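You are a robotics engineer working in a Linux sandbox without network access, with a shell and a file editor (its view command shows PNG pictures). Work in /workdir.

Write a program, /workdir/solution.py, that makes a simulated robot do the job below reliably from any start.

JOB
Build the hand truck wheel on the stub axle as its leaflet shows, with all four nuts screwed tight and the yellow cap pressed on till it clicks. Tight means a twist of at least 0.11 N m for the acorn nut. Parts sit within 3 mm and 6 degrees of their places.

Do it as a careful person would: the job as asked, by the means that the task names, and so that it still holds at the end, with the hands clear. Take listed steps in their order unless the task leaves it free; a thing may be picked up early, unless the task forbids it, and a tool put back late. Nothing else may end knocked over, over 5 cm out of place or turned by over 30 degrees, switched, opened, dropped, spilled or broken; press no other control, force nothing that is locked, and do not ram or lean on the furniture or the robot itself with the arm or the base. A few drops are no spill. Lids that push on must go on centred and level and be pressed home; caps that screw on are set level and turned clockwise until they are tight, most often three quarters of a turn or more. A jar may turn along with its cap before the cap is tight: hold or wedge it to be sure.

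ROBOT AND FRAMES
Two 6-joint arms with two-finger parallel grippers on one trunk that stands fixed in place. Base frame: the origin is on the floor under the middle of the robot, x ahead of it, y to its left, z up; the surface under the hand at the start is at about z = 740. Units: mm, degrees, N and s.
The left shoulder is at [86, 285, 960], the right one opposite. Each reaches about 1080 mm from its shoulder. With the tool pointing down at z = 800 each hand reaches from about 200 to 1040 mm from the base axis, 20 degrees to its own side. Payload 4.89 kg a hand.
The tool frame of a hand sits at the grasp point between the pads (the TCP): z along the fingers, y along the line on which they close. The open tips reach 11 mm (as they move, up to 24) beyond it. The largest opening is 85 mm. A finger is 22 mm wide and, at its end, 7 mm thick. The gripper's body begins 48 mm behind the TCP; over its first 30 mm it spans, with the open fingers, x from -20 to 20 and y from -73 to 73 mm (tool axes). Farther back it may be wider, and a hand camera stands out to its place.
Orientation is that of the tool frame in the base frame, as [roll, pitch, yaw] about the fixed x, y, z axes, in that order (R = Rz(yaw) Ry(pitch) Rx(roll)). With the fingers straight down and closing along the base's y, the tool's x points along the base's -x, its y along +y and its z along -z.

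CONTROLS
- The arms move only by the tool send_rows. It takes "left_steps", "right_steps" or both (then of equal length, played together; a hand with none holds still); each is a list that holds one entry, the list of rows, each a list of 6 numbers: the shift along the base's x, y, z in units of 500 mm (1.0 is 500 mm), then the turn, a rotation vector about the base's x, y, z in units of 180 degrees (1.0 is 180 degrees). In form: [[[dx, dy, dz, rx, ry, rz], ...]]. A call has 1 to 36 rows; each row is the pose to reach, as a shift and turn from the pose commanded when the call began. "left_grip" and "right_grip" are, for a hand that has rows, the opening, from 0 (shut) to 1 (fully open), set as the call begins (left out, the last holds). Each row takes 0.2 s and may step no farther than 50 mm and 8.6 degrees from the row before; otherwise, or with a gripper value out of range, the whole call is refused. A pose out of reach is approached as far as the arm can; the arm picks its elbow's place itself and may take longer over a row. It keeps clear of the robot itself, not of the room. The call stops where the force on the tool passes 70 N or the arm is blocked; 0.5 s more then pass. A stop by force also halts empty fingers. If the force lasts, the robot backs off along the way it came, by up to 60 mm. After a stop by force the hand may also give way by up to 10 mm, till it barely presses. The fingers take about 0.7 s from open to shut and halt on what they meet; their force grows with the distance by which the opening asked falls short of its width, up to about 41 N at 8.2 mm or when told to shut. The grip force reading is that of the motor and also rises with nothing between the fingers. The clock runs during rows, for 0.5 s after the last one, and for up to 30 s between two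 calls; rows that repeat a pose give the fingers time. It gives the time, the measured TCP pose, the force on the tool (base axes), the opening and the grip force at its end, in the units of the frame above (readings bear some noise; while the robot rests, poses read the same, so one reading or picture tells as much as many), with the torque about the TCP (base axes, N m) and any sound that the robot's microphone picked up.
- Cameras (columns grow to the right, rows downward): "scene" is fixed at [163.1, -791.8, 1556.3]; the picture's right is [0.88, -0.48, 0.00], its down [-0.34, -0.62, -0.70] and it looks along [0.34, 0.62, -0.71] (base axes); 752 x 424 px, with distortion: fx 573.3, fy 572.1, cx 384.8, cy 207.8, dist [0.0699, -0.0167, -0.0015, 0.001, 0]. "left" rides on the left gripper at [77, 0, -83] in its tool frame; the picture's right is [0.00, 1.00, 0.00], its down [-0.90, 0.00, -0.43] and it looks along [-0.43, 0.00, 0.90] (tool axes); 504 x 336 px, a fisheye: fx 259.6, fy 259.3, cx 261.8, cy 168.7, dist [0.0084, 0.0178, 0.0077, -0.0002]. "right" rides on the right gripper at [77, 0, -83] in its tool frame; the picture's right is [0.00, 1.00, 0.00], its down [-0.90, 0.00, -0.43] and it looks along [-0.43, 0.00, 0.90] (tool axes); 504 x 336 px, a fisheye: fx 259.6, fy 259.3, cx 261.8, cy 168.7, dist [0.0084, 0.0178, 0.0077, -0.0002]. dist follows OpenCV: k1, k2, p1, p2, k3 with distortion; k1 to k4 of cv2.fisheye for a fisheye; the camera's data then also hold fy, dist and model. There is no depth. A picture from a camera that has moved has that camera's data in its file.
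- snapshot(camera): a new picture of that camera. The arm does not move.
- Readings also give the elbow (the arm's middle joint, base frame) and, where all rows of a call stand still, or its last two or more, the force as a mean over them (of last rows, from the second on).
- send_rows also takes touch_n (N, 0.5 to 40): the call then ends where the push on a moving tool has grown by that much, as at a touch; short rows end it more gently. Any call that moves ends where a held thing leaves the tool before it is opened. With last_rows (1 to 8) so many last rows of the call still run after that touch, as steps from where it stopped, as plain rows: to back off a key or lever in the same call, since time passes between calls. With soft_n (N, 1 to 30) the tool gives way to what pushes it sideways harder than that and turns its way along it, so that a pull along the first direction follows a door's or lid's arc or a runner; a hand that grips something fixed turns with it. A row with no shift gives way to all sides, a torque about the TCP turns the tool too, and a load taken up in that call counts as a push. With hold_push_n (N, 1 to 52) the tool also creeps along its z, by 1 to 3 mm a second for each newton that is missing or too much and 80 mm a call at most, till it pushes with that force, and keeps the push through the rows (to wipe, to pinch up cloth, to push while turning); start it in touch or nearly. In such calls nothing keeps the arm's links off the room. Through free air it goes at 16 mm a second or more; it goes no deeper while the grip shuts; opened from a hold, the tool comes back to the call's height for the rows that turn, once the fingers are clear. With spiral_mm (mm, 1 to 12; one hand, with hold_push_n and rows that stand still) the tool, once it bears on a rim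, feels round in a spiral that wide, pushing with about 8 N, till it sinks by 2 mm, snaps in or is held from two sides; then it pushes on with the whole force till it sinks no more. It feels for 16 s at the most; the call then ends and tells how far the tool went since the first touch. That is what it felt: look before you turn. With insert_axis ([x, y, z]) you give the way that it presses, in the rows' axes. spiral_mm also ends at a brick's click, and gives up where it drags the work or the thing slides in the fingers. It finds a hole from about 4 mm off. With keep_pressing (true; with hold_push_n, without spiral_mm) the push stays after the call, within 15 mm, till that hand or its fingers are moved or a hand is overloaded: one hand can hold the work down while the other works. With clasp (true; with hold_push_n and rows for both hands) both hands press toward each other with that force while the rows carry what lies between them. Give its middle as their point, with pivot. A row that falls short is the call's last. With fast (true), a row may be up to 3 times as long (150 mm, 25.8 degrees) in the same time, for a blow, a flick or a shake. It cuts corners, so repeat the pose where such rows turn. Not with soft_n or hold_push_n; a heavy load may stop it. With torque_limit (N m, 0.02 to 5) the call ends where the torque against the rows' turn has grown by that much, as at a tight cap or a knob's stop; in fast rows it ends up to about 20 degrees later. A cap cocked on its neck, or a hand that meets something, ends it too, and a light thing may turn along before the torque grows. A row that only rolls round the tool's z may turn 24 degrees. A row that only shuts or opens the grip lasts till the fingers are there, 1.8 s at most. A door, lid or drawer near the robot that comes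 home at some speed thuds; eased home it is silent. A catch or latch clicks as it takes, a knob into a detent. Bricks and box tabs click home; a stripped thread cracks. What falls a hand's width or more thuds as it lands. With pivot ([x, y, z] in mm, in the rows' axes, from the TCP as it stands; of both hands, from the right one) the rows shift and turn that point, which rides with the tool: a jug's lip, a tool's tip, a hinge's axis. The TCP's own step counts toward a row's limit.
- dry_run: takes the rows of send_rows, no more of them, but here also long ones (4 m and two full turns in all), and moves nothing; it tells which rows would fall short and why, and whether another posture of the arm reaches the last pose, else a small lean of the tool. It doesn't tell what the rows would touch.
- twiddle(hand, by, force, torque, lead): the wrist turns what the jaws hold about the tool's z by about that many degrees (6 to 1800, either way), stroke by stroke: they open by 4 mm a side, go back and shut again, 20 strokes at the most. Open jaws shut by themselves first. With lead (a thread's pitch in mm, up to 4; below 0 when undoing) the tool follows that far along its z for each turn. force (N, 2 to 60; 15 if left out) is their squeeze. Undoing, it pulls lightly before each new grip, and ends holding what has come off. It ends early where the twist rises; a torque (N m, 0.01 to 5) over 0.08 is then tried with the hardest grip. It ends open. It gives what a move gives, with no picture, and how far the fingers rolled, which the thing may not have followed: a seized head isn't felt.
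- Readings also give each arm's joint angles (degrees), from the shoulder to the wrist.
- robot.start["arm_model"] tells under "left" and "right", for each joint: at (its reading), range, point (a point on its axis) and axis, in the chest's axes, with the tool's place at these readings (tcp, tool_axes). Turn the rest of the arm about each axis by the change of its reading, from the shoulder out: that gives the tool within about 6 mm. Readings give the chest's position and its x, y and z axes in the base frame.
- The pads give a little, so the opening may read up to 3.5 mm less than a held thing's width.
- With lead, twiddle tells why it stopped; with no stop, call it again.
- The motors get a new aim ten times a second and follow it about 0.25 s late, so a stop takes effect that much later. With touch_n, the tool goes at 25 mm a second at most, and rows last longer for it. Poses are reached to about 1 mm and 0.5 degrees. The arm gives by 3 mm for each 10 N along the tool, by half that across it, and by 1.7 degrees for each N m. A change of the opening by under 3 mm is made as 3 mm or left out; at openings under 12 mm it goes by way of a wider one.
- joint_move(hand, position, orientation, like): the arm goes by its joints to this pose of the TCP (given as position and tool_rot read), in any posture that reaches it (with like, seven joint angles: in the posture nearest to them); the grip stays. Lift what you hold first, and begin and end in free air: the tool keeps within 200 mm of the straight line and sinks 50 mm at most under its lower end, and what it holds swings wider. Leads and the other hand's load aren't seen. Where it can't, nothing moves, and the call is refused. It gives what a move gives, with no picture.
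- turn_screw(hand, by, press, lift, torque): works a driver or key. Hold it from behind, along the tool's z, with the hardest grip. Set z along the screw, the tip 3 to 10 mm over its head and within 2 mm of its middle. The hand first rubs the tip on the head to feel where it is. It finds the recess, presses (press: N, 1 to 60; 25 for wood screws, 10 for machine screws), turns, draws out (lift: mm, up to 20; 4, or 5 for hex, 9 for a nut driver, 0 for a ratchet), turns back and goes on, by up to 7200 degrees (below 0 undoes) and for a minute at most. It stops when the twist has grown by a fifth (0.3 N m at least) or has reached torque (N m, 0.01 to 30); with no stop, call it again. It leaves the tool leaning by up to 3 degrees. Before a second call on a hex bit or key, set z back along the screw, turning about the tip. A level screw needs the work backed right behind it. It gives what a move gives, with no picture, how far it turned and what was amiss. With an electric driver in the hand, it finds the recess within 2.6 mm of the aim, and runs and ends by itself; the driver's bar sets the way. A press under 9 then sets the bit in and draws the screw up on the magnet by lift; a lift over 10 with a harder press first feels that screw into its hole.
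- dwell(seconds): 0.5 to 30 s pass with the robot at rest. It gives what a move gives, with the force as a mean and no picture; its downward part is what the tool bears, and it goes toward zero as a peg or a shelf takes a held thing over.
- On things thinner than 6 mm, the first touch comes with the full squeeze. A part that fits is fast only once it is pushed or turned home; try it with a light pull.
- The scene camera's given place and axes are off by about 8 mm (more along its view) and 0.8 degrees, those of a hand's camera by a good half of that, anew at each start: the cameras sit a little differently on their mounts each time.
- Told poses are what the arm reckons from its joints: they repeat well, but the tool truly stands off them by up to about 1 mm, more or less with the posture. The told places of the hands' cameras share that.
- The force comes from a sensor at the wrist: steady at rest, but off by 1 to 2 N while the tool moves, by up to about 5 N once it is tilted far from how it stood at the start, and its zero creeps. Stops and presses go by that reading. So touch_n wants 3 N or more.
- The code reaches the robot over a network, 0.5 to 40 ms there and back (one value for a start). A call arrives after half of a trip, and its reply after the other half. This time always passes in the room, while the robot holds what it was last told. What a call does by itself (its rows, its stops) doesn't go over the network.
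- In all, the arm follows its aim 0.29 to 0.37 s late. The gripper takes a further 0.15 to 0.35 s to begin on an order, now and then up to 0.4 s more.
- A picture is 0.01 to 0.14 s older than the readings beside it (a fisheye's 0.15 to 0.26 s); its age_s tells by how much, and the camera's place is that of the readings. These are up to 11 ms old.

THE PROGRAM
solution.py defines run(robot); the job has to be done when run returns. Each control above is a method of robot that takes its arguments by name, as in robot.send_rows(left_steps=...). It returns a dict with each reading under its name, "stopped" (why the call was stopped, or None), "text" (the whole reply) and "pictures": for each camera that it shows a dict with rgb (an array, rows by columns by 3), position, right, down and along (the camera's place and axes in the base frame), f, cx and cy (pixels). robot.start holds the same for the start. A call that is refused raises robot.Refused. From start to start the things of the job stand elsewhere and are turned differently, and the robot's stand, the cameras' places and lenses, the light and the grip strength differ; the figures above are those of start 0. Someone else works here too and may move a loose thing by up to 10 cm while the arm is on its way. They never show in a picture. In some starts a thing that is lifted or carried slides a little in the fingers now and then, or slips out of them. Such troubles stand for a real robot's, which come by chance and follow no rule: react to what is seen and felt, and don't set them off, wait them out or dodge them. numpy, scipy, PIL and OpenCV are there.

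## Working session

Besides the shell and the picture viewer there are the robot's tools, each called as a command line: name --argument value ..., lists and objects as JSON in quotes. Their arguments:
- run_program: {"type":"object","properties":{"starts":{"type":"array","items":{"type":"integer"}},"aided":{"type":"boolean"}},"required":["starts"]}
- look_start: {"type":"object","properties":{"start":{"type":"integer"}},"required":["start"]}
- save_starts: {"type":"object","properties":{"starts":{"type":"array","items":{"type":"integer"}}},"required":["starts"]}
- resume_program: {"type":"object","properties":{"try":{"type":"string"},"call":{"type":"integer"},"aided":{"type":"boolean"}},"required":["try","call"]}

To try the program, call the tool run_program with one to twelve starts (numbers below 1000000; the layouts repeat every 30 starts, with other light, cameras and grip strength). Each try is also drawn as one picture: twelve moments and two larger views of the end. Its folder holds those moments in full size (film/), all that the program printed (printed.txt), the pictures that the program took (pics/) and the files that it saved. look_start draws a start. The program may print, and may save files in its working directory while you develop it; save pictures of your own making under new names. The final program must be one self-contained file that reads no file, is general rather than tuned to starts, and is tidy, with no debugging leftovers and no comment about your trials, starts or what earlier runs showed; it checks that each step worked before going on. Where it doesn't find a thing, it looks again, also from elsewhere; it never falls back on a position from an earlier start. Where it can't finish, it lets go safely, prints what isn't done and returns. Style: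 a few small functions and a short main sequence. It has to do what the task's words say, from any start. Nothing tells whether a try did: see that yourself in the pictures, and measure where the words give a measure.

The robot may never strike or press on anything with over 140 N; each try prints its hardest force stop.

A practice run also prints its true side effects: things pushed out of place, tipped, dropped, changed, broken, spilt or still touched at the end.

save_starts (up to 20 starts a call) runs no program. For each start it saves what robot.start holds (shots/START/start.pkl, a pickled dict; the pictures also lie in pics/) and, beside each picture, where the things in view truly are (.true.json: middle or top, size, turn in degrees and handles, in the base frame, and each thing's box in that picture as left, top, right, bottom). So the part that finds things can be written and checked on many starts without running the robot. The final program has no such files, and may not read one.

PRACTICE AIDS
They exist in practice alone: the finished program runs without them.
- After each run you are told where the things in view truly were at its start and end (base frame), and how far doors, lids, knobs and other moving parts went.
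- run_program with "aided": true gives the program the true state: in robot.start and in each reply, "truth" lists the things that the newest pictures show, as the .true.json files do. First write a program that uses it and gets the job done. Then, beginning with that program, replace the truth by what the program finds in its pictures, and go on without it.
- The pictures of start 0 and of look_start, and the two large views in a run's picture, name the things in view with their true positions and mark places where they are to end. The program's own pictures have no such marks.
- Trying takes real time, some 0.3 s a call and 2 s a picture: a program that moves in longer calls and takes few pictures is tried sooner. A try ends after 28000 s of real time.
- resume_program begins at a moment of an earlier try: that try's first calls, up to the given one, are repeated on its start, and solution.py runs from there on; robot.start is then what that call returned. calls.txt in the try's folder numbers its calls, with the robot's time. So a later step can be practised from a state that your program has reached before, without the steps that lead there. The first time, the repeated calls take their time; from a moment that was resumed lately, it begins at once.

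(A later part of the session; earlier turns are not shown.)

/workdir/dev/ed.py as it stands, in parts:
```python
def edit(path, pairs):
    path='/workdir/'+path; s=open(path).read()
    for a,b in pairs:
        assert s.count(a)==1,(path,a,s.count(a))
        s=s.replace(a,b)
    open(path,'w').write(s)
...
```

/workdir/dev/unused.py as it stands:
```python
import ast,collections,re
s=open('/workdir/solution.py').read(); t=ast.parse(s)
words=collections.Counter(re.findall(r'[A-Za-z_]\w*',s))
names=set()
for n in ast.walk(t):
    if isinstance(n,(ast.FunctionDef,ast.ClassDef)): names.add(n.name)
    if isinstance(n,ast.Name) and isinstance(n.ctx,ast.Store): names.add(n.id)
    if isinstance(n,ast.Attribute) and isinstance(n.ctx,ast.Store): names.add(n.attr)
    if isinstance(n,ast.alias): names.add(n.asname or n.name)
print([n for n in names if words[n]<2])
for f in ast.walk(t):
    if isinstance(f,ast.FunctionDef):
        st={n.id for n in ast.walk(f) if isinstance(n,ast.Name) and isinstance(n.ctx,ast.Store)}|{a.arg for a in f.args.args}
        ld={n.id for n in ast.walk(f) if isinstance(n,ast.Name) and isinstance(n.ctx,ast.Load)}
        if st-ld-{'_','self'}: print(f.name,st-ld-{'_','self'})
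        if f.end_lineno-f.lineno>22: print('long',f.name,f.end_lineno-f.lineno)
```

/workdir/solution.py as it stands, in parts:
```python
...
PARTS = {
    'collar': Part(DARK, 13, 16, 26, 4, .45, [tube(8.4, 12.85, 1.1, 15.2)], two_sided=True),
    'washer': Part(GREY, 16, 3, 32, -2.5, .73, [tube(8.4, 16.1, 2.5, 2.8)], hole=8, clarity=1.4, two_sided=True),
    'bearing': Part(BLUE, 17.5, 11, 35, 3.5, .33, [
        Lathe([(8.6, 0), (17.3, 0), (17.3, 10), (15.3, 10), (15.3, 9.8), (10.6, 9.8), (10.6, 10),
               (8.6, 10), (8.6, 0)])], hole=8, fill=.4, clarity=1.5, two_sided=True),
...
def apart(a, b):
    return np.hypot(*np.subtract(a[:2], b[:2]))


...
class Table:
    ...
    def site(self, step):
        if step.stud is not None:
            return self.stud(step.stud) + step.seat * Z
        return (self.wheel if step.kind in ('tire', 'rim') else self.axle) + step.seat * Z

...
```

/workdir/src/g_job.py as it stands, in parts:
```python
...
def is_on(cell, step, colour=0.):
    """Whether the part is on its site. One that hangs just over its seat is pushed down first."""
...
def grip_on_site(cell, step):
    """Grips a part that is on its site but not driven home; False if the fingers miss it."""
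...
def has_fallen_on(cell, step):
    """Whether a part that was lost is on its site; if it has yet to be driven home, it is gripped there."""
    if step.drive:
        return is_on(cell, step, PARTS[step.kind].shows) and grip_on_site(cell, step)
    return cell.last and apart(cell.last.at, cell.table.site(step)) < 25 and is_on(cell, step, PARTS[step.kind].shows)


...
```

```bash
cd /workdir; cat src/d_table.py src/e_arm.py
```

```text
# ---------------------------------------------------------------- what stands on the table

def apart(a, b):
    return np.hypot(*np.subtract(a[:2], b[:2]))


@dataclass(eq=False)
class Thing:
    kind: str
    at: np.ndarray
    strength: float = 1.    # how clearly it showed
    pose: tuple = None      # known after a close look

    def overlaps(self, other):
        part, distance = PARTS[self.kind], apart(self.at, other.at)
        return abs(distance - part.wall) < part.radius - part.wall + PARTS[other.kind].radius * .6

    def post(self):
        part = PARTS[self.kind]
        top = TABLE + 54 if part.large else self.at[2] + 13
        return Post(*self.at[:2], max(part.radius, 12) + 1, top, 49 * (self.kind == 'tire'))


class Post(NamedTuple):
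    """An obstacle as an upright cylinder; it may be a ring and may hang over the table."""
    x: float
    y: float
    radius: float
    top: float
    hole: float = 0.
    base: float = 0.

    def solids(self, lowest=TABLE):
        """The corners of convex solids that make it up."""
        around, levels = np.arange(0, 360, 30), np.linspace(max(self.base, lowest), self.top, 3)
        return [np.array([(x, y, z) for r in {self.radius, self.hole} for x, y in arc(self.x, self.y, r, r, angles)
                          for z in levels]) for angles in (around[:, None] + (0, 15, 30) if self.hole else [around])]


def gaps(spheres, posts):
    """How far each sphere (x, y, z, radius) is beside, over and under each post."""
    _, _, radius, top, hole, base = np.transpose(posts)
    distance, z, size = cdist(spheres[:, :2], np.array(posts)[:, :2]), spheres[:, 2:3], spheres[:, 3:]
    beside = np.maximum(distance - radius, np.where(hole, hole - distance, -np.inf))
    return beside - size, z - top - size, base - z - size


def room(spheres, posts):
    return np.max(gaps(spheres, posts), 0).min(initial=np.inf)


def as_spheres(points, radius=0.):
    return np.pad(np.atleast_2d(points), [(0, 0), (0, 1)], constant_values=radius)


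def top_at(posts, point, margin):
    """The height of what stands within margin of the point."""
    return np.array(posts)[gaps(as_spheres(point), posts)[0][0] < margin, 3].max(initial=TABLE)


class Table:
    """The axle's foot, the wheel built so far, the loose things and the other obstacles."""
    REACH = np.array([370., 540.])

    def __init__(self, axle):
        self.axle, self.wheel, self.wheel_yaw = axle, axle, 0.
        self.turned = 0.    # how far the nut in work has been screwed on
        self.things, self.mounted, self.leaflet, self.rests, self.heap = [], [], [], [], []

    def stud(self, index):
        return self.wheel + turn(Z, self.wheel_yaw) @ STUDS[index]

    def site(self, step):
        if step.stud is not None:
            return self.stud(step.stud) + step.seat * Z
        return (self.wheel if step.kind in ('tire', 'rim') else self.axle) + step.seat * Z

    def find_wheel(self, view, hidden=None):
        """Measures by all but a hidden stud how the wheel, which spins freely, stands; False if it can't."""
        def match(bodies, yaw, spans):
            return fit([view], bodies, self.site(HUB), turn(Z, yaw), errors((.6, .6, 0), (0, 0, 3)), spans)

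        nuts = [step.stud for step in self.mounted if step.stud is not None]
        bare = [stud for i, stud in enumerate(PARTS['hub'].bodies[1:]) if i not in (*nuts, hidden)]
        bodies = bare + [SCREWED_NUTS[i] for i in nuts]
        foot, R, _, sharpness = max((match(bodies, self.wheel_yaw + change, (6, 3, 2)) for change in range(-40, 41, 5)),
                                    key=lambda result: result[3])
        if sharpness < 1.1:
            return False
        if bare:
            foot, R, *_ = match(bare, heading(R[:, 0]), (4, 3, 2))
        self.wheel, self.wheel_yaw = foot - HUB.seat * Z, heading(R[:, 0])
        return True

    def find_leaflet(self, view):
        plan = Plan([view], self.axle + 300 * X, (170, 380))
        paper = plan.largest(plan.colours[..., GREY] > .6, 10)
        if len(paper) < 3000:
            raise Trouble('the leaflet is not in sight')
        ends = [paper[(paper[:, 0] + side * .4 * paper[:, 1]).argmin()] for side in (1, -1)]
        along = unit(ends[1] - ends[0])
        self.leaflet = [Post(*(foot + np.cross(along, Z) * depth)[:2], 14, TABLE + min(2 * depth + 10, 270))
                        for foot in np.linspace(ends[0] + 12 * along, ends[1] - 12 * along, 22)
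                        for depth in range(12, 190, 22)]

    def is_fixed(self, thing):
        """Whether what looks like a loose nut or washer is the axle, a bolt, a stud or something on them."""
        if thing.kind == 'washer':
            return apart(thing.at, self.axle) < 9.5 and thing.at[2] < TABLE + AXLE_HEIGHT - 6
        tops = [self.axle + bolt + 20 * Z for bolt in BOLTS]
        tops += [self.stud(index) + 98 * Z for index in range(4) if HUB in self.mounted]
        hubs = [hub.at for hub in self.things if hub.kind == 'hub' and HUB not in self.mounted]
        return thing.kind == 'nut' and (
            apart(thing.at, self.axle) < 13 or any(apart(thing.at, hub) < 58 for hub in hubs)
            or any(apart(thing.at, top) < 9.5 and thing.at[2] < top[2] for top in tops))

    def wheel_posts(self):
        x, y, _ = self.axle
        posts = [Post(x, y, 8, TABLE + AXLE_HEIGHT), Post(x, y, 15, TABLE + 14)]
        posts += [Post(x + dx, y + dy, 8, TABLE + 13) for dx, dy, _ in BOLTS]
        posts += [Post(x + dx, y + dy, 13, TABLE + 8) for dx in range(-40, 41, 20) for dy in range(-60, 61, 20)]
        for step in self.mounted:
            part, (x, y, z) = PARTS[step.kind], self.site(step)
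            outline = OUTLINES.get(step.kind, [(part.radius, 0, part.height, 0)])
            posts += [Post(x, y, radius, z + top, hole, z + base) for radius, base, top, hole in outline]
            posts += [Post(*self.stud(index)[:2], 4.5, z + 52, 0, z + 35) for index in range(4) if step is HUB]
        return posts

    def loose_posts(self, sizes=(False, True), without=None):
        return [thing.post() for thing in self.things if PARTS[thing.kind].large in sizes and thing is not without]

    def posts(self, without=None):
        """All obstacles, or all but one thing and the loose thing or rest that it lies on."""
        loose = [post for post in self.loose_posts(without=without) + self.rests + self.heap
                 if not (without and post.radius > 20 and post.hole <= apart(post, without.at) < post.radius)]
        return np.array(self.wheel_posts() + self.leaflet + loose)

    def beware_of(self, thing):
        """Keeps the hands out of the room that a large part may take after a fall."""
        radius, self.heap = PARTS[thing.kind].radius, []
        if PARTS[thing.kind].large:
            self.heap = [Post(*thing.at[:2], radius + 70, top_at(self.wheel_posts(), thing.at, radius) + .7 * radius)]

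    def supports(self, kind):
        """What a loose part of this kind may lie on."""
        return self.wheel_posts() + self.rests + ([] if PARTS[kind].large else self.loose_posts([True]))

    def admits(self, kind, foot, R):
        """Whether a part may lie like this: it neither floats nor is sunk into the wheel or the leaflet."""
        part = PARTS[kind]
        points = part.points(foot, R)
        under = top_at(self.supports(kind), points.mean(0), part.radius + 6)
        return (TABLE - 6 < lowest(part, foot, R) < under + 8 + 50 * part.large
                and room(as_spheres(points), self.wheel_posts() + self.leaflet) > -4.5)

    def floor(self):
        """The height that clears any loose thing, wherever it may have been put."""
        return TABLE + (68 if self.loose_posts([True]) else 40)

    def add(self, thing):
        """Lists the thing in place of others of its size that were thought to be there."""
        part = PARTS[thing.kind]
        self.things = [thing] + [other for other in self.things if PARTS[other.kind].large != part.large
                                 or apart(other.at, thing.at) > part.radius * .6 + 10]

    def note(self, views, middle, reach, large):
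        """Replaces the large or the small things round middle by those that the views show."""
        middle = np.array([*middle[:2], TABLE + 11])
        hiding = self.wheel_posts() + self.leaflet + ([] if large else self.loose_posts([True]))
        solids = [solid for post in hiding for solid in post.solids()]
        plan = Plan(views, middle, reach + (130 if large else 30), solids)

        def inside(point, margin=0):
            return (np.all(abs(point - middle)[:2] < reach - margin)
                    and np.all(abs(point - self.axle)[:2] < self.REACH + 60 * large))

        def replaced(thing):
            part = PARTS[thing.kind]
            return (part.large == large and inside(thing.at, 25 if large else 8)
                    and plan.coverage(thing.at, part.radius) > .75)

        self.things = [thing for thing in self.things if not replaced(thing)]
        kinds = [kind for kind, part in PARTS.items() if part.large == large and not part.reverse]
        found = [Thing(kind, point, strength) for kind in kinds for strength, point in plan.spots(PARTS[kind])
                 if inside(point) and (large or plan.coverage(point, 1))]
        for thing in sorted(found, key=lambda t: -t.strength):
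            if not any(other.overlaps(thing) for other in self.things if PARTS[other.kind].large >= large):
                self.things.append(thing)

    def spots(self, views, kind, middle, reach, least=.18):
        """What may be this kind of part round middle, on the table or on top of something, the clearest first."""
        part, wheel, below = PARTS[kind], self.wheel_posts(), self.supports(kind)
        low, high = min(part.height / 2, part.radius), max(part.height / 2, min(part.radius, 16)) + 9
        found, best = [], []
        for z in np.arange(TABLE + low, top_at(below, middle, reach + part.radius) + high, 6):
            hiding = [solid for post in wheel if post.top > z + 15 or post.radius < 10 and not part.large
                      for solid in post.solids(top_at(wheel, post[:3], -10) if post.radius < 10 else TABLE)]
            plan = Plan(views, np.array([*middle[:2], z]), reach + part.radius * 1.2 + 12, hiding)
            found += [Thing(kind, point, strength) for strength, point in plan.spots(part, least)
                      if apart(point, middle) < reach and z < top_at(below, point, part.radius) + high
                      and (part.large or room(as_spheres(point), wheel) > low - 6)
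                      and room(as_spheres(point), self.leaflet) > 5]
        for thing in sorted(found, key=lambda t: -t.strength):
            if all(np.linalg.norm(thing.at - other.at) > part.radius + 8 for other in best):
                best.append(thing)
        return [thing for thing in best if not self.is_fixed(thing)]

    def free_spots(self, part, near):
        """Points of the table with room round the part and off the wheel's place, the nearest first."""
        grid = [self.axle + (dx, dy, 0) for dx in range(-210, 261, 25) for dy in range(-450, 451, 25)]
        posts = self.posts()
        return sorted((spot for spot in grid if apart(spot, self.axle) > WHEEL_ROOM + 10 + min(part.radius, 20)
                       and (np.hypot(*(posts[:, :2] - spot[:2]).T) - posts[:, 2]).min() > part.radius + 30),
                      key=lambda spot: apart(spot, near))


# ---------------------------------------------------------------- the arms

@dataclass
class Hold:
    """A part's width and pose in the hand."""
    kind: str
    width: float
    foot: np.ndarray
    R: np.ndarray
    feel: float = 0.            # how far above or below their aim the tips may find the floor
    leeway: float = 0.          # how much higher the tips may stay where something is in their way
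    next_grip: tuple = (0, 0)   # yaw and lean of the grip that follows if it is put down
    play: tuple = (-4, 2.5)     # by how much the gap may differ from the width
    hook: bool = False          # whether it is only dragged, by a finger in its hole

    def tool_pose(self, foot, R):
        tool = R @ self.R.T
        return foot - tool @ self.foot, tool


def clearance(spheres, others):
    return (cdist(spheres[:, :3], others[:, :3]) - spheres[:, 3:] - others[:, 3]).min()


def hand_spheres(at, tool, gap, hold=None):
    """The fingers, the palm, the camera and what is held as rows of (x, y, z, radius)."""
    slices = finger_slices(gap)
    corners = np.vstack([*slices, *(slices[1:] + slices[:-1]) / 2])
    points = [corners * scale for scale in product((1, .5, 0), (1, -1), (1,))]
    if hold:
        part = PARTS[hold.kind]
        shell = [(x, y, z) for r in (part.radius, part.radius / 2) for z in (0, part.height)
                 for x, y in arc(0, 0, r, r, range(0, 360, 20))]
        points.append(shell @ hold.R.T + hold.foot)
    local = np.vstack([as_spheres(np.vstack(points)), (80, 0, -100, 32), *((0, 0, z, 42) for z in (-105, -145, -185))])
    return np.column_stack([local[:, :3] @ tool.T + at, local[:, 3]])


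class Arm:
    """One arm; at and tool are the pose that it was last told to take."""
    ROLL, UPPER_ARM, FOREARM = 168, 425, 392

    def __init__(self, robot, side):
        self.robot, self.side, self.sign = robot, side, 1 if side == 'right' else -1
        self.base = np.array([60., -420. * self.sign, 960.])
        self.rest = np.array([450., -520. * self.sign, 1100.])
        self.offering = np.array([460., 120. * self.sign, 1220.]), down(45 * self.sign, 100)    # a pose for passing on
        self.other = self.spheres(self.rest, down(), 85) * [1, -1, 1, 1]
        self.reply, self.mount, self.hold, self.heard = robot.start, np.zeros(6), None, ''
        self.at, self.tool = self.measured()
        self.way_out = []       # the poses that lead out from under an overhang

    def read(self, name):
        return np.array(self.reply[f'{self.side}_{name}'], float)

    def measured(self):
        return self.read('position'), Rotation.from_euler('xyz', self.read('tool_rot'), degrees=True).as_matrix()

    def wrist(self, at, z):
        """The three wrist joints' places, the last one first, for a tool that points along z."""
        last = at - 242 * z
        slant = np.degrees(np.arcsin(min(1, 134 / apart(last, self.base))))
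        side = turn(Z, heading(last - self.base) - self.sign * slant) @ Y
        middle = last - 100 * unit(np.cross(z, side))
        return last, middle, middle - self.sign * 134 * side

    def roll(self, at, tool):
        """The last joint's angle."""
        last, middle, _ = self.wrist(at, tool[:, 2])
        return -heading((middle - last) @ tool)

    def limbs(self, at, tool):
        """Spheres along the upper arm, the forearm and the wrist."""
        last, middle, first = self.wrist(at, tool[:, 2])
        length, ahead = np.linalg.norm(first - self.base), unit(first - self.base)
        along = min((length ** 2 + self.UPPER_ARM ** 2 - self.FOREARM ** 2) / (2 * length), self.UPPER_ARM)
        elbow = self.base + along * ahead + (self.UPPER_ARM ** 2 - along ** 2) ** .5 * unit(Z - ahead[2] * ahead)
        points = [*np.linspace(self.base, elbow, 7) + middle - first, *np.linspace(elbow, first, 8), middle, last]
        return np.column_stack([points, [80, *[65] * 7, *[50] * 6, 65, 65, 65]])

    def spheres(self, at, tool, gap, hold=None):
        return np.vstack([hand_spheres(at, tool, gap, hold), self.limbs(at, tool)])

    def reaches(self, at, tool, rise=80):
        """Whether the arm can take this pose, rise from it and open the hand without meeting the robot."""
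        stretch = self.wrist(at, tool[:, 2])[2] - self.base
        if (np.linalg.norm(stretch) < 180 or np.linalg.norm(stretch + rise * Z * (stretch[2] > -40)) > 802
                or abs(self.roll(at, tool)) > self.ROLL):
            return False
        hand, limbs = hand_spheres(at, tool, 85), self.limbs(at, tool)
        return clearance(hand, limbs[:-2]) > 10 and clearance(np.vstack([hand, limbs]), self.other) > 25

    def rows(self, poses):
        """The poses as rows, whose turns go on past half a circle."""
        rows, last = [], np.zeros(3)
        for at, tool in poses:
            spin = turn_between(self.tool, tool)
            last = min(spin, spin - 360 * unit(spin), key=lambda way: np.linalg.norm(way - last))
            rows.append([*((at - self.at) / 500), *(last / 180)])
        return {f'{self.side}_steps': [rows]}

    def play(self, poses, step=45., twist=8.3, grip=None, **options):
        """Goes through the poses in rows of at most step and twist; False if it was stopped."""
        rows, (at, tool) = [], (self.at, self.tool)
        for next_at, next_tool in poses:
            spin = turn_between(tool, next_tool)
            count = int(max(np.linalg.norm(next_at - at) / step, np.linalg.norm(spin) / twist) - .001) + 1
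            rows += [(at + (next_at - at) * t, turn(spin, t) @ tool) for t in np.arange(1, count + 1) / count]
            at, tool = next_at, next_tool
        if grip is not None:
            options[f'{self.side}_grip'] = grip / 85
        for first in range(0, len(rows), 36):
            batch = rows[first:first + 36]
            self.reply = self.robot.send_rows(**self.rows(batch), **options)
            self.heard += str(self.reply.get('heard') or '')
            short = self.reply['stopped'] or 'out of reach' in self.reply['text']
            if 'touch_n' in options and 'changed by' in (self.reply['stopped'] or ''):
                way = unit(batch[-1][0] - self.at)
                self.at = self.at + way * ((self.read('position') - self.at) @ way)
            else:
                self.at, self.tool = self.measured() if short or 'hold_push_n' in options else batch[-1]
            self.check_hold()
            if short:
                return False
        return True

    def check_hold(self):
        if self.hold and ('left the tool' in (self.reply['stopped'] or '')
                          or self.read('finger_gap') < self.hold.width * .7):
            lost, self.hold = Thing(self.hold.kind, self.at + self.tool @ self.hold.foot), None
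            raise Dropped(f'the {lost.kind} slipped out of the fingers', lost)

    def move(self, poses, **options):
        """Plays poses in free air."""
        if not self.play(poses, **options):
            raise Trouble(f'the {self.side} arm did not get through')
        at, tool = self.measured()
        if np.linalg.norm(at - self.at) > 2.5:      # it had given way to a push
            self.at, self.tool = at, tool
            self.play(poses[-1:])
        else:
            self.at, self.tool = (self.at + at) / 2, turn(turn_between(self.tool, tool), .5) @ self.tool

    def way(self, corner, at, tool, count):
        """Poses by way of a corner to a pose, such that the last joint keeps within its range."""
        stops, poses = np.array([self.at, corner, at]), []
        gone = np.cumsum([0, *np.linalg.norm(np.diff(stops, axis=0), axis=1) + 1e-6])
        rolls = np.linspace(self.roll(self.at, self.tool), self.roll(at, tool), count)
        for t, roll in zip(np.linspace(0, 1, count), rolls):
            point = np.array([np.interp(t * gone[-1], gone, values) for values in stops.T])
            z = unit(self.tool[:, 2] * (1 - t) + tool[:, 2] * t)
            last, middle, _ = self.wrist(point, z)
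            x = turn(z, roll) @ unit(middle - last)
            poses.append((point, np.column_stack([x, np.cross(z, x), z])))
        return poses

    def route(self, corner, at, tool, gap, posts, floor, step, twist):
        """That way, raised over the floor and the posts, and what it costs."""
        rough = self.way(corner, at, tool, 9)
        rows = max(max(np.linalg.norm(q - p) / step, np.linalg.norm(turn_between(R, S)) / twist)
                   for (p, R), (q, S) in zip(rough, rough[1:]))
        way, heights = self.way(corner, at, tool, int(rows * 8.4) + 2), []
        ends = np.vstack([self.spheres(*pose, gap, self.hold) for pose in (way[0], way[-1])])
        slim_and_tall = (posts[:, 2] < 20) & (posts[:, 3] > TABLE + 120)
        margin = np.where(slim_and_tall, np.minimum(np.max(gaps(ends, posts), 0).min(0) - 4, 25), 25)
        for point, R in way:
            spheres = self.spheres(point, R, gap, self.hold)
            beside, over, _ = gaps(spheres, posts)
            heights.append(point[2] + max((15 - over[beside < margin]).max(initial=0),
                                          floor - (spheres[:, 2] - spheres[:, 3]).min()))
        poses = [(np.array([*point[:2], max(heights[max(i - 1, 0):i + 2])]), R) for i, (point, R) in enumerate(way)]
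        length = np.linalg.norm(np.diff([self.at, *(point for point, _ in poses), at], axis=0), axis=1).sum()
        return length + 1000 * sum(not self.reaches(*pose, rise=0) for pose in poses), poses

    def travel(self, at, tool, posts=np.zeros((0, 6)), floor=TABLE, grip=None, hover=0 * Z):
        """Goes up, across and down to hover by a pose, straight or round a corner on the robot's side."""
        if self.way_out:
            self.move(self.way_out)
            self.way_out = []
        pace = dict(step=35, twist=8.3) if self.hold else dict(step=50, twist=20)
        near, far = sorted([self.at, over := at + hover], key=lambda point: point[0])
        gap = max(self.read('finger_gap'), grip or 0)
        _, poses = min((self.route(corner, over, tool, gap, posts, floor, **pace)
                        for corner in (near, np.array([near[0], *far[1:]]))), key=lambda route: route[0])
        trial = [*poses[::len(poses) // 32 + 1], poses[-1], (at, tool)]
        if 'every row is in reach' not in self.robot.dry_run(**self.rows(trial))['text']:
            raise Unreachable(f'the {self.side} arm cannot get there')
        if grip is not None and poses[0][0][2] > self.at[2] + 5:
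            self.move(poses[:1])
        self.move([poses[0], *poses, poses[-1], (over, tool)], grip=grip, fast=not self.hold, **pace)

    def spin(self, degrees, twist=23.5, **options):
        """Rolls the hand; clockwise, seen from behind it, counts as more."""
        angles = np.linspace(0, degrees, int(abs(degrees) / twist) + 2)[1:]
        return self.play([(self.at, self.tool @ turn(Z, angle)) for angle in angles], twist=24, **options)

    def grip(self, opening):
        self.play([(self.at, self.tool)], grip=opening)
        return self.read('finger_gap')

    def lower(self, depth, touch, careful=(), way=-Z):
        """Goes down until a touch, gently near the careful depths and the end; returns how far it got."""
        start, levels = self.at, [0.]
        while levels[-1] < depth:
            gently = any(abs(levels[-1] + 3 - level) < 6 for level in (*careful, depth))
            levels.append(min(levels[-1] + (2 if gently else 5), depth))
        self.play([(start + level * way, self.tool) for level in levels[1:] or levels], touch_n=touch)
        return (self.read('position') - start) @ way

    def close_on(self, hold, hover):
        """Comes in from where the hand hovers and takes that hold."""
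        depth, way, opening, aim = np.linalg.norm(hover), -unit(hover), self.read('finger_gap'), self.at - hover
        self.way_out = [(self.at, self.tool)] if hover[:2].any() else []
        if self.lower(depth + hold.feel, 6, way=way) < depth - 4 - hold.feel:
            raise Trouble(f'the fingers met something over the {hold.kind}')
        gap = self.grip(0)
        if not hold.play[0] < gap - hold.width < hold.play[1]:
            self.grip(opening)
            raise Trouble(f'the fingers missed the {hold.kind}')
        hold.foot += (aim - self.read('position')) @ way * way @ self.tool
        self.hold, hold.width = hold, min(hold.width, gap + 2)

    def drag(self, hover):
        """Comes in from where the hand hovers and draws back along the table; returns that shift."""
        self.grip(HOOK)
        self.lower(np.linalg.norm(hover) + 1, 6, way=-unit(hover))
        back = -unit(self.tool[:, 2] * [1, 1, 0])
        shift = back * self.lower(40, 12, way=back)
        self.way_out = [(self.at + hover, self.tool)]
        return shift

    def look(self):
        picture = self.robot.snapshot(camera=self.side)['pictures'][self.side]
        return View(picture, self.mount, *self.measured(), self.read('finger_gap'))
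```

```bash
cd /workdir; cat > /tmp/e1.py <<'EOF'
import sys; sys.path.insert(0,'dev')
from ed import *
edit('src/g_job.py',[('''    if step.drive:
        return is_on(cell, step, PARTS[step.kind].shows) and grip_on_site(cell, step)
    return cell.last and apart(cell.last.at, cell.table.site(step)) < 25 and is_on(cell, step, PARTS[step.kind].shows)
''','''    part = PARTS[step.kind]
    if step.drive:
        return is_on(cell, step, part.shows) and grip_on_site(cell, step)
    near = cell.last and apart(cell.last.at, cell.table.site(step)) < max(25, part.radius)
    return near and is_on(cell, step, part.shows)
''')])
EOF
python3 /tmp/e1.py; python3 dev/build.py final; awk 'length>120' src/*.py; python3 dev/unused.py; wc -l solution.py; tail -20 solution.py; cat dev/t_big.py
```

```text
1517 lines
[]
long fit 30
long grips 25
long play 23
1516 solution.py


def withdraw(cell):
    for arm in cell.arms:
        cell.persist(lambda: cell.go(arm, arm.rest, down()) or True, attempts=2)


def run(robot):
    cell, steps = Cell(robot), list(STEPS)
    if cell.persist(cell.survey, attempts=3):
        while steps:
            if steps[0].kind in ('hub', 'tire'):
                cell.persist(make_room, cell)
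            if not cell.persist(mount, cell, steps[0]):
                break
            steps.pop(0)
    if not steps:
        cell.persist(straighten, cell, attempts=4)
    withdraw(cell)
    print('Not done: ' + ', '.join(step.kind for step in steps) if steps else 'The wheel is built.')
# search pairs: is a spot listed near the part?  all pairs: does examine from a nearby point get the pose?
import sys; sys.path.insert(0,'/workdir/dev')
from t_exam import *
BIG=ld('/workdir/out/bigset.pkl')
def big(c):
    cv2.setNumThreads(1)
    tb=table_of(c); t=c['true']; ctr=np.array(t['centre'],float); vs=[view_of(c['run'],L) for L in c['two']]; cell=Stub(tb,vs); cell.setbacks=1
    tb.things=[x for x in tb.things if x.kind!=c['kind']]
    at,tool=c['two'][0]['pose']; t0=time.process_time()
    point=at+tool[:,2]*((at[2]-ctr[2])/-tool[2,2]); point[2]=TABLE+110
    cell.search(c['kind'],point)
    near=sorted((x for x in tb.things if x.kind in twins(c['kind']) and apart(x.at,ctr)<60),key=lambda x:-x.strength)
    res,r='unlisted',None
    if near:
        first=near[0].at; r=cell.examine(near[0],c['kind'])
        if not r: res='miss'
        else:
            a=tilt(r.pose[1]); a=180-a if PARTS[r.kind].reverse else a
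            good=abs(a-t['tilt'])<5 or PARTS[r.kind].two_sided and abs(180-a-t['tilt'])<5
            res='kind' if r.kind not in forms(c['kind']) else 'ok' if good and np.linalg.norm(r.at-ctr)<3.5 else 'pose'
    f=lambda p:'%d,%d,%d'%tuple(np.round(p-tb.axle))
    return res,time.process_time()-t0,f"{c['run'][1:3]}_{c['run'][9:]}:{c['n']} {c['kind']} {f(ctr)} t{t['tilt']} | {near and f(first)} -> {r and f'{r.kind} {f(r.at)} t{tilt(r.pose[1]):.0f}'}"
if __name__=='__main__':
    a=sys.argv[1:]; C=[c for c in BIG if f"{c['run'][1:3]}_{c['run'][9:]}:{c['n']}" in a] or BIG
    if 'every' in a: C=C[::int(a[a.index('every')+1])]
    with Pool(2) as p: R=p.map(big,C,2)
    from collections import Counter
    for res,dt,s in R:
        if res!='ok' and '-q' not in a or '-v' in a: print(res,s)
    print(sorted(Counter(r[0] for r in R).items()),'cpu %.2f'%np.mean([r[1] for r in R]))
```

run_program --starts '[127,128,129,130,131,132,133,134,135,136,137,138]'

```text
start 127: the program ran to its end; ended at 1087 s after 672 calls; force stops 0; side effects: none; picture: runs/043_start127/film.png
truly, at the start (base frame, mm): axle collar middle [761.0, 27.0, 748.0], turned 93.0 degrees; axle washer middle [780.0, -328.0, 755.0], turned -90.0 degrees; ball bearing middle [501.0, -220.0, 745.0], turned 19.0 degrees; wheel hub middle [609.0, -350.0, 766.0], turned -75.0 degrees; spacer sleeve middle [778.0, -231.0, 752.0], turned -137.0 degrees; ball bearing middle [725.0, -444.0, 745.0], turned 166.0 degrees; foam tire middle [846.0, 286.0, 766.0], turned 143.0 degrees; rim plate middle [676.0, -622.0, 746.0], turned 145.0 degrees; axle washer middle [780.0, -392.0, 755.0], turned -90.0 degrees; acorn nut middle [472.0, -154.0, 747.0], turned 151.0 degrees; acorn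 nut middle [726.0, 72.0, 747.0], turned -131.0 degrees; acorn nut middle [482.0, 214.0, 747.0], turned 40.0 degrees; acorn nut middle [611.0, 198.0, 747.0], turned 155.0 degrees; axle cap middle [694.0, -54.0, 751.0], turned 28.0 degrees; wheel leaflet middle [919.0, -157.0, 873.0], turned -88.0 degrees
truly, at the end (base frame, mm): axle washer middle [615.0, -150.0, 821.0], turned -43.0 degrees; wheel hub middle [615.0, -150.0, 799.0], turned -91.0 degrees; ball bearing middle [615.0, -150.0, 814.0], turned 178.0 degrees; foam tire middle [615.0, -150.0, 795.0], turned 170.0 degrees; rim plate middle [615.0, -150.0, 813.0], turned 178.0 degrees; acorn nut middle [643.0, -124.0, 821.0], turned 166.0 degrees; acorn nut middle [587.0, -176.0, 821.0], turned -133.0 degrees; acorn nut middle [641.0, -177.0, 821.0], turned -136.0 degrees; acorn nut middle [589.0, -122.0, 821.0], turned -105.0 degrees; axle cap middle [615.0, -150.0, 834.0], turned 31.0 degrees; filter cover middle [590.0, 760.0, 773.0], turned -90.0 degrees
The wheel is built.

start 128: the program ran to its end; ended at 1038 s after 652 calls; force stops 0; side effects: none; picture: runs/043_start128/film.png
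truly, at the start (base frame, mm): axle collar middle [849.0, -296.0, 748.0], turned 112.0 degrees; axle washer middle [730.0, -178.0, 755.0], turned -90.0 degrees; ball bearing middle [655.0, -57.0, 745.0], turned 105.0 degrees; wheel hub middle [393.0, -40.0, 766.0], turned -90.0 degrees; spacer sleeve middle [643.0, -116.0, 752.0], turned 164.0 degrees; ball bearing middle [654.0, -190.0, 745.0], turned 178.0 degrees; foam tire middle [584.0, 239.0, 766.0], turned 83.0 degrees; rim plate middle [637.0, -425.0, 746.0], turned 10.0 degrees; axle washer middle [725.0, -249.0, 755.0], turned -86.0 degrees; acorn nut middle [464.0, 99.0, 747.0], turned 170.0 degrees; acorn nut middle [294.0, 319.0, 747.0], turned 46.0 degrees; acorn nut middle [673.0, 410.0, 747.0], turned 160.0 degrees; acorn nut middle [768.0, 256.0, 747.0], turned -170.0 degrees; axle cap middle [833.0, -431.0, 751.0], turned 113.0 degrees
truly, at the end (base frame, mm): axle washer middle [565.0, 0.0, 821.0], turned -19.0 degrees; wheel hub middle [565.0, 1.0, 799.0], turned -89.0 degrees; foam tire middle [566.0, 0.0, 795.0], turned 114.0 degrees; rim plate middle [566.0, 1.0, 813.0], turned 91.0 degrees; acorn nut middle [592.0, 28.0, 821.0], turned -161.0 degrees; acorn nut middle [538.0, 27.0, 821.0], turned -163.0 degrees; acorn nut middle [593.0, -26.0, 821.0], turned -15.0 degrees; acorn nut middle [539.0, -27.0, 821.0], turned -43.0 degrees; axle cap middle [565.0, 0.0, 834.0], turned 148.0 degrees
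the fingers missed the washer
The wheel is built.

start 129: the program ran to its end; ended at 1079 s after 670 calls; force stops 0; side effects: none; picture: runs/043_start129/film.png
truly, at the start (base frame, mm): axle collar middle [777.0, -508.0, 748.0], turned 104.0 degrees; axle washer middle [878.0, -273.0, 755.0], turned -88.0 degrees; ball bearing middle [470.0, -327.0, 745.0], turned 116.0 degrees; wheel hub middle [744.0, -304.0, 766.0], turned -121.0 degrees; spacer sleeve middle [869.0, -125.0, 752.0], turned 56.0 degrees; ball bearing middle [860.0, -445.0, 745.0], turned -12.0 degrees; foam tire middle [757.0, 198.0, 766.0], turned 171.0 degrees; rim plate middle [590.0, -547.0, 746.0], turned 143.0 degrees; axle washer middle [880.0, -342.0, 755.0], turned -90.0 degrees; acorn nut middle [564.0, 60.0, 747.0], turned 130.0 degrees; acorn nut middle [889.0, 342.0, 747.0], turned 102.0 degrees; acorn nut middle [669.0, 31.0, 747.0], turned -77.0 degrees; acorn nut middle [841.0, 381.0, 747.0], turned -11.0 degrees; axle cap middle [1015.0, -389.0, 751.0], turned 18.0 degrees
truly, at the end (base frame, mm): axle washer middle [715.0, -100.0, 821.0], turned 1.0 degrees; wheel hub middle [716.0, -100.0, 799.0], turned -89.0 degrees; foam tire middle [715.0, -101.0, 795.0], turned 158.0 degrees; rim plate middle [717.0, -100.0, 813.0], turned -179.0 degrees; acorn nut middle [690.0, -127.0, 821.0], turned -103.0 degrees; acorn nut middle [689.0, -73.0, 821.0], turned -134.0 degrees; acorn nut middle [742.0, -72.0, 821.0], turned -135.0 degrees; acorn nut middle [743.0, -126.0, 821.0], turned -15.0 degrees; axle cap middle [715.0, -100.0, 834.0], turned 56.0 degrees
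the fingers missed the washer
The wheel is built.

start 130: the program ran to its end; ended at 1052 s after 652 calls; force stops 0; side effects: none; picture: runs/043_start130/film.png
truly, at the start (base frame, mm): axle collar middle [651.0, -307.0, 748.0], turned -173.0 degrees; axle washer middle [827.0, -279.0, 755.0], turned -94.0 degrees; ball bearing middle [833.0, -71.0, 745.0], turned 39.0 degrees; wheel hub middle [523.0, -240.0, 766.0], turned 94.0 degrees; spacer sleeve middle [762.0, -151.0, 752.0], turned 159.0 degrees; ball bearing middle [752.0, -272.0, 745.0], turned -73.0 degrees; foam tire middle [516.0, 118.0, 766.0], turned -81.0 degrees; rim plate middle [496.0, -475.0, 746.0], turned 101.0 degrees; axle washer middle [830.0, -342.0, 755.0], turned -90.0 degrees; acorn nut middle [725.0, 207.0, 747.0], turned -46.0 degrees; acorn nut middle [729.0, 268.0, 747.0], turned -155.0 degrees; acorn nut middle [536.0, 276.0, 747.0], turned -63.0 degrees; acorn nut middle [696.0, 328.0, 747.0], turned 97.0 degrees; axle cap middle [952.0, -356.0, 751.0], turned 35.0 degrees
truly, at the end (base frame, mm): axle collar middle [665.0, -100.0, 762.0], turned -170.0 degrees; axle washer middle [665.0, -100.0, 771.0], turned -21.0 degrees; ball bearing middle [665.0, -100.0, 778.0], turned 87.0 degrees; wheel hub middle [666.0, -100.0, 799.0], turned 90.0 degrees; spacer sleeve middle [665.0, -100.0, 796.0], turned -159.0 degrees; ball bearing middle [665.0, -100.0, 814.0], turned -30.0 degrees; foam tire middle [665.0, -101.0, 795.0], turned -171.0 degrees; rim plate middle [666.0, -100.0, 813.0], turned -180.0 degrees; axle washer middle [665.0, -100.0, 821.0], turned -20.0 degrees; acorn nut middle [692.0, -127.0, 821.0], turned 164.0 degrees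; acorn nut middle [639.0, -127.0, 821.0], turned -105.0 degrees; acorn nut middle [693.0, -74.0, 821.0], turned -162.0 degrees; acorn nut middle [639.0, -73.0, 821.0], turned -135.0 degrees; axle cap middle [665.0, -100.0, 834.0], turned 65.0 degrees
The wheel is built.

start 131: the program ran to its end; ended at 1004 s after 638 calls; force stops 0; side effects: none; picture: runs/043_start131/film.png
truly, at the start (base frame, mm): axle collar middle [701.0, -180.0, 748.0], turned -31.0 degrees; axle washer middle [780.0, -328.0, 755.0], turned -90.0 degrees; ball bearing middle [860.0, -432.0, 745.0], turned -171.0 degrees; wheel hub middle [507.0, -300.0, 766.0], turned 122.0 degrees; spacer sleeve middle [825.0, -484.0, 752.0], turned -32.0 degrees; ball bearing middle [762.0, -185.0, 745.0], turned 54.0 degrees; foam tire middle [478.0, 42.0, 766.0], turned -147.0 degrees; rim plate middle [532.0, -530.0, 746.0], turned -136.0 degrees; axle washer middle [780.0, -392.0, 755.0], turned -90.0 degrees; acorn nut middle [729.0, 296.0, 747.0], turned -34.0 degrees; acorn nut middle [788.0, 24.0, 747.0], turned -127.0 degrees; acorn nut middle [774.0, -90.0, 747.0], turned 26.0 degrees; acorn nut middle [723.0, 247.0, 747.0], turned 141.0 degrees; axle cap middle [884.0, -488.0, 751.0], turned 140.0 degrees
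truly, at the end (base frame, mm): axle collar middle [615.0, -150.0, 762.0], turned -23.0 degrees; axle washer middle [615.0, -150.0, 771.0], turned -113.0 degrees; ball bearing middle [615.0, -150.0, 814.0], turned -129.0 degrees; wheel hub middle [615.0, -149.0, 799.0], turned 179.0 degrees; spacer sleeve middle [615.0, -150.0, 796.0], turned 16.0 degrees; ball bearing middle [615.0, -150.0, 778.0], turned 56.0 degrees; foam tire middle [615.0, -149.0, 795.0], turned -148.0 degrees; rim plate middle [615.0, -149.0, 813.0], turned -92.0 degrees; axle washer middle [615.0, -150.0, 821.0], turned -62.0 degrees; acorn nut middle [642.0, -177.0, 821.0], turned -138.0 degrees; acorn nut middle [588.0, -175.0, 821.0], turned -165.0 degrees; acorn nut middle [643.0, -123.0, 821.0], turned -163.0 degrees; acorn nut middle [589.0, -122.0, 821.0], turned -133.0 degrees; axle cap middle [615.0, -150.0, 834.0], turned 174.0 degrees
The wheel is built.

start 132: the program ran to its end; ended at 1110 s after 689 calls; force stops 0; side effects: none; picture: runs/043_start132/film.png
truly, at the start (base frame, mm): axle collar middle [400.0, -212.0, 748.0], turned -178.0 degrees; axle washer middle [727.0, -376.0, 755.0], turned -94.0 degrees; ball bearing middle [693.0, -170.0, 745.0], turned 114.0 degrees; wheel hub middle [588.0, -401.0, 766.0], turned 141.0 degrees; spacer sleeve middle [313.0, -347.0, 752.0], turned 2.0 degrees; ball bearing middle [711.0, -622.0, 745.0], turned -139.0 degrees; foam tire middle [405.0, 41.0, 766.0], turned 125.0 degrees; rim plate middle [472.0, -612.0, 746.0], turned 10.0 degrees; axle washer middle [728.0, -447.0, 755.0], turned -84.0 degrees; acorn nut middle [329.0, 280.0, 747.0], turned -151.0 degrees; acorn nut middle [597.0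, 272.0, 747.0], turned -151.0 degrees; acorn nut middle [685.0, -29.0, 747.0], turned 36.0 degrees; acorn nut middle [768.0, 108.0, 747.0], turned 13.0 degrees; axle cap middle [439.0, -292.0, 751.0], turned -1.0 degrees; wheel leaflet middle [872.0, -266.0, 873.0], turned -88.0 degrees
truly, at the end (base frame, mm): axle collar middle [565.0, -200.0, 762.0], turned -175.0 degrees; axle washer middle [565.0, -200.0, 821.0], turned -47.0 degrees; ball bearing middle [565.0, -200.0, 778.0], turned 81.0 degrees; wheel hub middle [565.0, -201.0, 799.0], turned 91.0 degrees; spacer sleeve middle [565.0, -200.0, 796.0], turned 21.0 degrees; ball bearing middle [565.0, -200.0, 814.0], turned -150.0 degrees; foam tire middle [564.0, -201.0, 795.0], turned 52.0 degrees; rim plate middle [565.0, -201.0, 813.0], turned 1.0 degrees; axle washer middle [565.0, -201.0, 771.0], turned -27.0 degrees; acorn nut middle [538.0, -175.0, 821.0], turned -133.0 degrees; acorn nut middle [591.0, -173.0, 821.0], turned -102.0 degrees; acorn nut middle [592.0, -227.0, 821.0], turned -165.0 degrees; acorn nut middle [539.0, -228.0, 821.0], turned -131.0 degrees; axle cap middle [565.0, -200.0, 834.0], turned 11.0 degrees
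The wheel is built.

start 133: the program ran to its end; ended at 1025 s after 645 calls; force stops 0; side effects: none; picture: runs/043_start133/film.png
truly, at the start (base frame, mm): axle collar middle [453.0, -417.0, 748.0], turned -102.0 degrees; axle washer middle [730.0, -328.0, 755.0], turned -90.0 degrees; ball bearing middle [385.0, -351.0, 745.0], turned -70.0 degrees; wheel hub middle [382.0, -230.0, 766.0], turned 17.0 degrees; spacer sleeve middle [555.0, -296.0, 752.0], turned -88.0 degrees; ball bearing middle [747.0, -577.0, 745.0], turned 36.0 degrees; foam tire middle [561.0, 26.0, 766.0], turned 143.0 degrees; rim plate middle [438.0, -572.0, 746.0], turned 9.0 degrees; axle washer middle [730.0, -392.0, 755.0], turned -90.0 degrees; acorn nut middle [582.0, 280.0, 747.0], turned -83.0 degrees; acorn nut middle [787.0, 186.0, 747.0], turned -177.0 degrees; acorn nut middle [504.0, 197.0, 747.0], turned 161.0 degrees; acorn nut middle [685.0, 351.0, 747.0], turned -36.0 degrees; axle cap middle [890.0, -370.0, 751.0], turned 43.0 degrees; wheel leaflet middle [848.0, -75.0, 873.0], turned -90.0 degrees
truly, at the end (base frame, mm): axle washer middle [565.0, -150.0, 821.0], turned -111.0 degrees; ball bearing middle [565.0, -150.0, 778.0], turned -61.0 degrees; wheel hub middle [566.0, -150.0, 799.0], turned -2.0 degrees; spacer sleeve middle [565.0, -150.0, 796.0], turned -46.0 degrees; ball bearing middle [565.0, -150.0, 814.0], turned 88.0 degrees; foam tire middle [565.0, -150.0, 795.0], turned 97.0 degrees; rim plate middle [566.0, -150.0, 813.0], turned 88.0 degrees; axle washer middle [565.0, -150.0, 771.0], turned -56.0 degrees; acorn nut middle [592.0, -178.0, 821.0], turned 163.0 degrees; acorn nut middle [538.0, -176.0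, 821.0], turned -74.0 degrees; acorn nut middle [594.0, -124.0, 821.0], turned -137.0 degrees; acorn nut middle [540.0, -122.0, 821.0], turned -165.0 degrees; axle cap middle [565.0, -150.0, 834.0], turned 73.0 degrees
The wheel is built.

start 134: the program ran to its end; ended at 1120 s after 694 calls; force stops 0; side effects: none; picture: runs/043_start134/film.png
truly, at the start (base frame, mm): axle collar middle [314.0, -98.0, 748.0], turned -120.0 degrees; axle washer middle [728.0, -172.0, 755.0], turned -93.0 degrees; ball bearing middle [737.0, -101.0, 745.0], turned 55.0 degrees; wheel hub middle [534.0, -207.0, 766.0], turned -85.0 degrees; spacer sleeve middle [685.0, 99.0, 752.0], turned 147.0 degrees; ball bearing middle [660.0, -203.0, 745.0], turned -92.0 degrees; foam tire middle [396.0, 179.0, 766.0], turned -10.0 degrees; rim plate middle [672.0, -431.0, 746.0], turned -7.0 degrees; axle washer middle [730.0, -242.0, 755.0], turned -90.0 degrees; acorn nut middle [577.0, 120.0, 747.0], turned 2.0 degrees; acorn nut middle [721.0, 310.0, 747.0], turned 87.0 degrees; acorn nut middle [560.0, 481.0, 747.0], turned -175.0 degrees; acorn nut middle [561.0, 431.0, 747.0], turned -35.0 degrees; axle cap middle [832.0, -270.0, 751.0], turned -103.0 degrees
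truly, at the end (base frame, mm): wheel hub middle [564.0, 0.0, 799.0], turned -90.0 degrees; ball bearing middle [565.0, 0.0, 814.0], turned -32.0 degrees; foam tire middle [565.0, 1.0, 795.0], turned -10.0 degrees; rim plate middle [564.0, 1.0, 813.0], turned 0.0 degrees; axle washer middle [565.0, 0.0, 821.0], turned -47.0 degrees; acorn nut middle [591.0, 27.0, 821.0], turned 103.0 degrees; acorn nut middle [537.0, -26.0, 821.0], turned 149.0 degrees; acorn nut middle [591.0, -27.0, 821.0], turned -14.0 degrees; acorn nut middle [538.0, 27.0, 821.0], turned -165.0 degrees; axle cap middle [565.0, 0.0, 834.0], turned -48.0 degrees
the fingers missed the nut
the nut slipped out of the fingers
The wheel is built.

start 135: the program ran to its end; ended at 1069 s after 645 calls; force stops 0; side effects: none; picture: runs/043_start135/film.png
truly, at the start (base frame, mm): axle collar middle [870.0, -475.0, 748.0], turned -68.0 degrees; axle washer middle [730.0, -328.0, 755.0], turned -90.0 degrees; ball bearing middle [636.0, -255.0, 745.0], turned -15.0 degrees; wheel hub middle [375.0, -318.0, 766.0], turned 41.0 degrees; spacer sleeve middle [711.0, -175.0, 752.0], turned -36.0 degrees; ball bearing middle [574.0, -371.0, 745.0], turned -82.0 degrees; foam tire middle [582.0, 131.0, 766.0], turned -101.0 degrees; rim plate middle [476.0, -552.0, 746.0], turned -114.0 degrees; axle washer middle [730.0, -392.0, 755.0], turned -90.0 degrees; acorn nut middle [844.0, 189.0, 747.0], turned -109.0 degrees; acorn nut middle [707.0, 354.0, 747.0], turned -169.0 degrees; acorn nut middle [369.0, 19.0, 747.0], turned 8.0 degrees; acorn nut middle [560.0, 328.0, 747.0], turned 173.0 degrees; axle cap middle [561.0, -301.0, 751.0], turned 36.0 degrees
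truly, at the end (base frame, mm): axle washer middle [565.0, -150.0, 821.0], turned -88.0 degrees; wheel hub middle [565.0, -151.0, 799.0], turned 90.0 degrees; ball bearing middle [565.0, -150.0, 814.0], turned -32.0 degrees; foam tire middle [564.0, -150.0, 795.0], turned 170.0 degrees; rim plate middle [565.0, -151.0, 813.0], turned -91.0 degrees; acorn nut middle [538.0, -124.0, 821.0], turned -16.0 degrees; acorn nut middle [591.0, -178.0, 821.0], turned -105.0 degrees; acorn nut middle [592.0, -124.0, 821.0], turned -14.0 degrees; acorn nut middle [538.0, -177.0, 821.0], turned -104.0 degrees; axle cap middle [565.0, -150.0, 834.0], turned 104.0 degrees; filter cover middle [540.0, 760.0, 773.0], turned -90.0 degrees
The wheel is built.

start 136: the program ran to its end; ended at 1043 s after 627 calls; force stops 0; side effects: none; picture: runs/043_start136/film.png
truly, at the start (base frame, mm): axle collar middle [820.0, -442.0, 748.0], turned -157.0 degrees; axle washer middle [727.0, -321.0, 755.0], turned -94.0 degrees; ball bearing middle [597.0, -565.0, 745.0], turned -169.0 degrees; wheel hub middle [387.0, -157.0, 766.0], turned 25.0 degrees; spacer sleeve middle [641.0, -291.0, 752.0], turned -25.0 degrees; ball bearing middle [826.0, -529.0, 745.0], turned -177.0 degrees; foam tire middle [504.0, 85.0, 766.0], turned -132.0 degrees; rim plate middle [573.0, -451.0, 746.0], turned -167.0 degrees; axle washer middle [730.0, -392.0, 755.0], turned -90.0 degrees; acorn nut middle [821.0, 169.0, 747.0], turned -22.0 degrees; acorn nut middle [731.0, -74.0, 747.0], turned 175.0 degrees; acorn nut middle [533.0, 296.0, 747.0], turned -26.0 degrees; acorn nut middle [715.0, 167.0, 747.0], turned -149.0 degrees; axle cap middle [719.0, -490.0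, 751.0], turned -108.0 degrees; wheel leaflet middle [883.0, -179.0, 873.0], turned -93.0 degrees
truly, at the end (base frame, mm): axle collar middle [565.0, -150.0, 762.0], turned -117.0 degrees; axle washer middle [565.0, -149.0, 771.0], turned -48.0 degrees; ball bearing middle [565.0, -150.0, 778.0], turned -122.0 degrees; wheel hub middle [566.0, -149.0, 799.0], turned 0.0 degrees; spacer sleeve middle [565.0, -150.0, 796.0], turned -16.0 degrees; ball bearing middle [565.0, -150.0, 814.0], turned 180.0 degrees; foam tire middle [565.0, -150.0, 795.0], turned 153.0 degrees; rim plate middle [566.0, -149.0, 813.0], turned -90.0 degrees; axle washer middle [566.0, -150.0, 821.0], turned -67.0 degrees; acorn nut middle [539.0, -123.0, 821.0], turned 166.0 degrees; acorn nut middle [593.0, -123.0, 821.0], turned 168.0 degrees; acorn nut middle [593.0, -176.0, 821.0], turned -134.0 degrees; acorn nut middle [539.0, -176.0, 821.0], turned -104.0 degrees; axle cap middle [565.0, -150.0, 834.0], turned -119.0 degrees; filter cover middle [540.0, 760.0, 773.0], turned -90.0 degrees
The wheel is built.

start 137: the program ran to its end; ended at 1122 s after 669 calls; force stops 0; side effects: none; picture: runs/043_start137/film.png
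truly, at the start (base frame, mm): axle collar middle [875.0, -113.0, 748.0], turned -7.0 degrees; axle washer middle [880.0, -278.0, 755.0], turned -90.0 degrees; ball bearing middle [695.0, -409.0, 745.0], turned -128.0 degrees; wheel hub middle [563.0, -126.0, 766.0], turned 16.0 degrees; spacer sleeve middle [771.0, -244.0, 752.0], turned -94.0 degrees; ball bearing middle [815.0, -396.0, 745.0], turned 70.0 degrees; foam tire middle [685.0, 150.0, 766.0], turned -20.0 degrees; rim plate middle [584.0, -430.0, 746.0], turned 93.0 degrees; axle washer middle [879.0, -335.0, 755.0], turned -89.0 degrees; acorn nut middle [911.0, 130.0, 747.0], turned -89.0 degrees; acorn nut middle [982.0, 176.0, 747.0], turned 125.0 degrees; acorn nut middle [864.0, -43.0, 747.0], turned -27.0 degrees; acorn nut middle [761.0, 400.0, 747.0], turned 30.0 degrees; axle cap middle [1018.0, -401.0, 751.0], turned 126.0 degrees
truly, at the end (base frame, mm): axle washer middle [715.0, -100.0, 821.0], turned -22.0 degrees; wheel hub middle [715.0, -100.0, 799.0], turned -2.0 degrees; foam tire middle [715.0, -99.0, 795.0], turned -79.0 degrees; rim plate middle [715.0, -100.0, 813.0], turned 87.0 degrees; acorn nut middle [687.0, -126.0, 821.0], turned 106.0 degrees; acorn nut middle [689.0, -72.0, 821.0], turned -108.0 degrees; acorn nut middle [741.0, -128.0, 821.0], turned -18.0 degrees; axle cap middle [715.0, -100.0, 834.0], turned 118.0 degrees
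The wheel is built.

start 138: the program ran to its end; ended at 1152 s after 729 calls; force stops 0; side effects: none; picture: runs/043_start138/film.png
truly, at the start (base frame, mm): axle collar middle [745.0, -461.0, 748.0], turned 5.0 degrees; axle washer middle [830.0, -328.0, 755.0], turned -90.0 degrees; ball bearing middle [807.0, -192.0, 745.0], turned -17.0 degrees; wheel hub middle [471.0, -169.0, 766.0], turned -40.0 degrees; spacer sleeve middle [745.0, -357.0, 752.0], turned -57.0 degrees; ball bearing middle [747.0, -258.0, 745.0], turned 17.0 degrees; foam tire middle [665.0, 84.0, 766.0], turned -24.0 degrees; rim plate middle [565.0, -374.0, 746.0], turned -130.0 degrees; axle washer middle [830.0, -392.0, 755.0], turned -90.0 degrees; acorn nut middle [825.0, 122.0, 747.0], turned -173.0 degrees; acorn nut middle [799.0, 284.0, 747.0], turned -127.0 degrees; acorn nut middle [831.0, -21.0, 747.0], turned -95.0 degrees; acorn nut middle [914.0, 97.0, 747.0], turned 123.0 degrees; axle cap middle [917.0, -456.0, 751.0], turned 112.0 degrees; wheel leaflet middle [993.0, -187.0, 873.0], turned -89.0 degrees
truly, at the end (base frame, mm): axle washer middle [665.0, -150.0, 821.0], turned -20.0 degrees; ball bearing middle [665.0, -150.0, 814.0], turned 89.0 degrees; wheel hub middle [665.0, -149.0, 799.0], turned 0.0 degrees; foam tire middle [664.0, -149.0, 795.0], turned -98.0 degrees; rim plate middle [664.0, -150.0, 813.0], turned -91.0 degrees; acorn nut middle [692.0, -123.0, 821.0], turned -15.0 degrees; acorn nut middle [692.0, -176.0, 821.0], turned -14.0 degrees; acorn nut middle [638.0, -176.0, 821.0], turned -131.0 degrees; acorn nut middle [638.0, -122.0, 821.0], turned 77.0 degrees; axle cap middle [665.0, -150.0, 834.0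], turned 178.0 degrees
the bearing slipped out of the fingers
the rim slipped out of the fingers
the nut slipped out of the fingers
The wheel is built.
```

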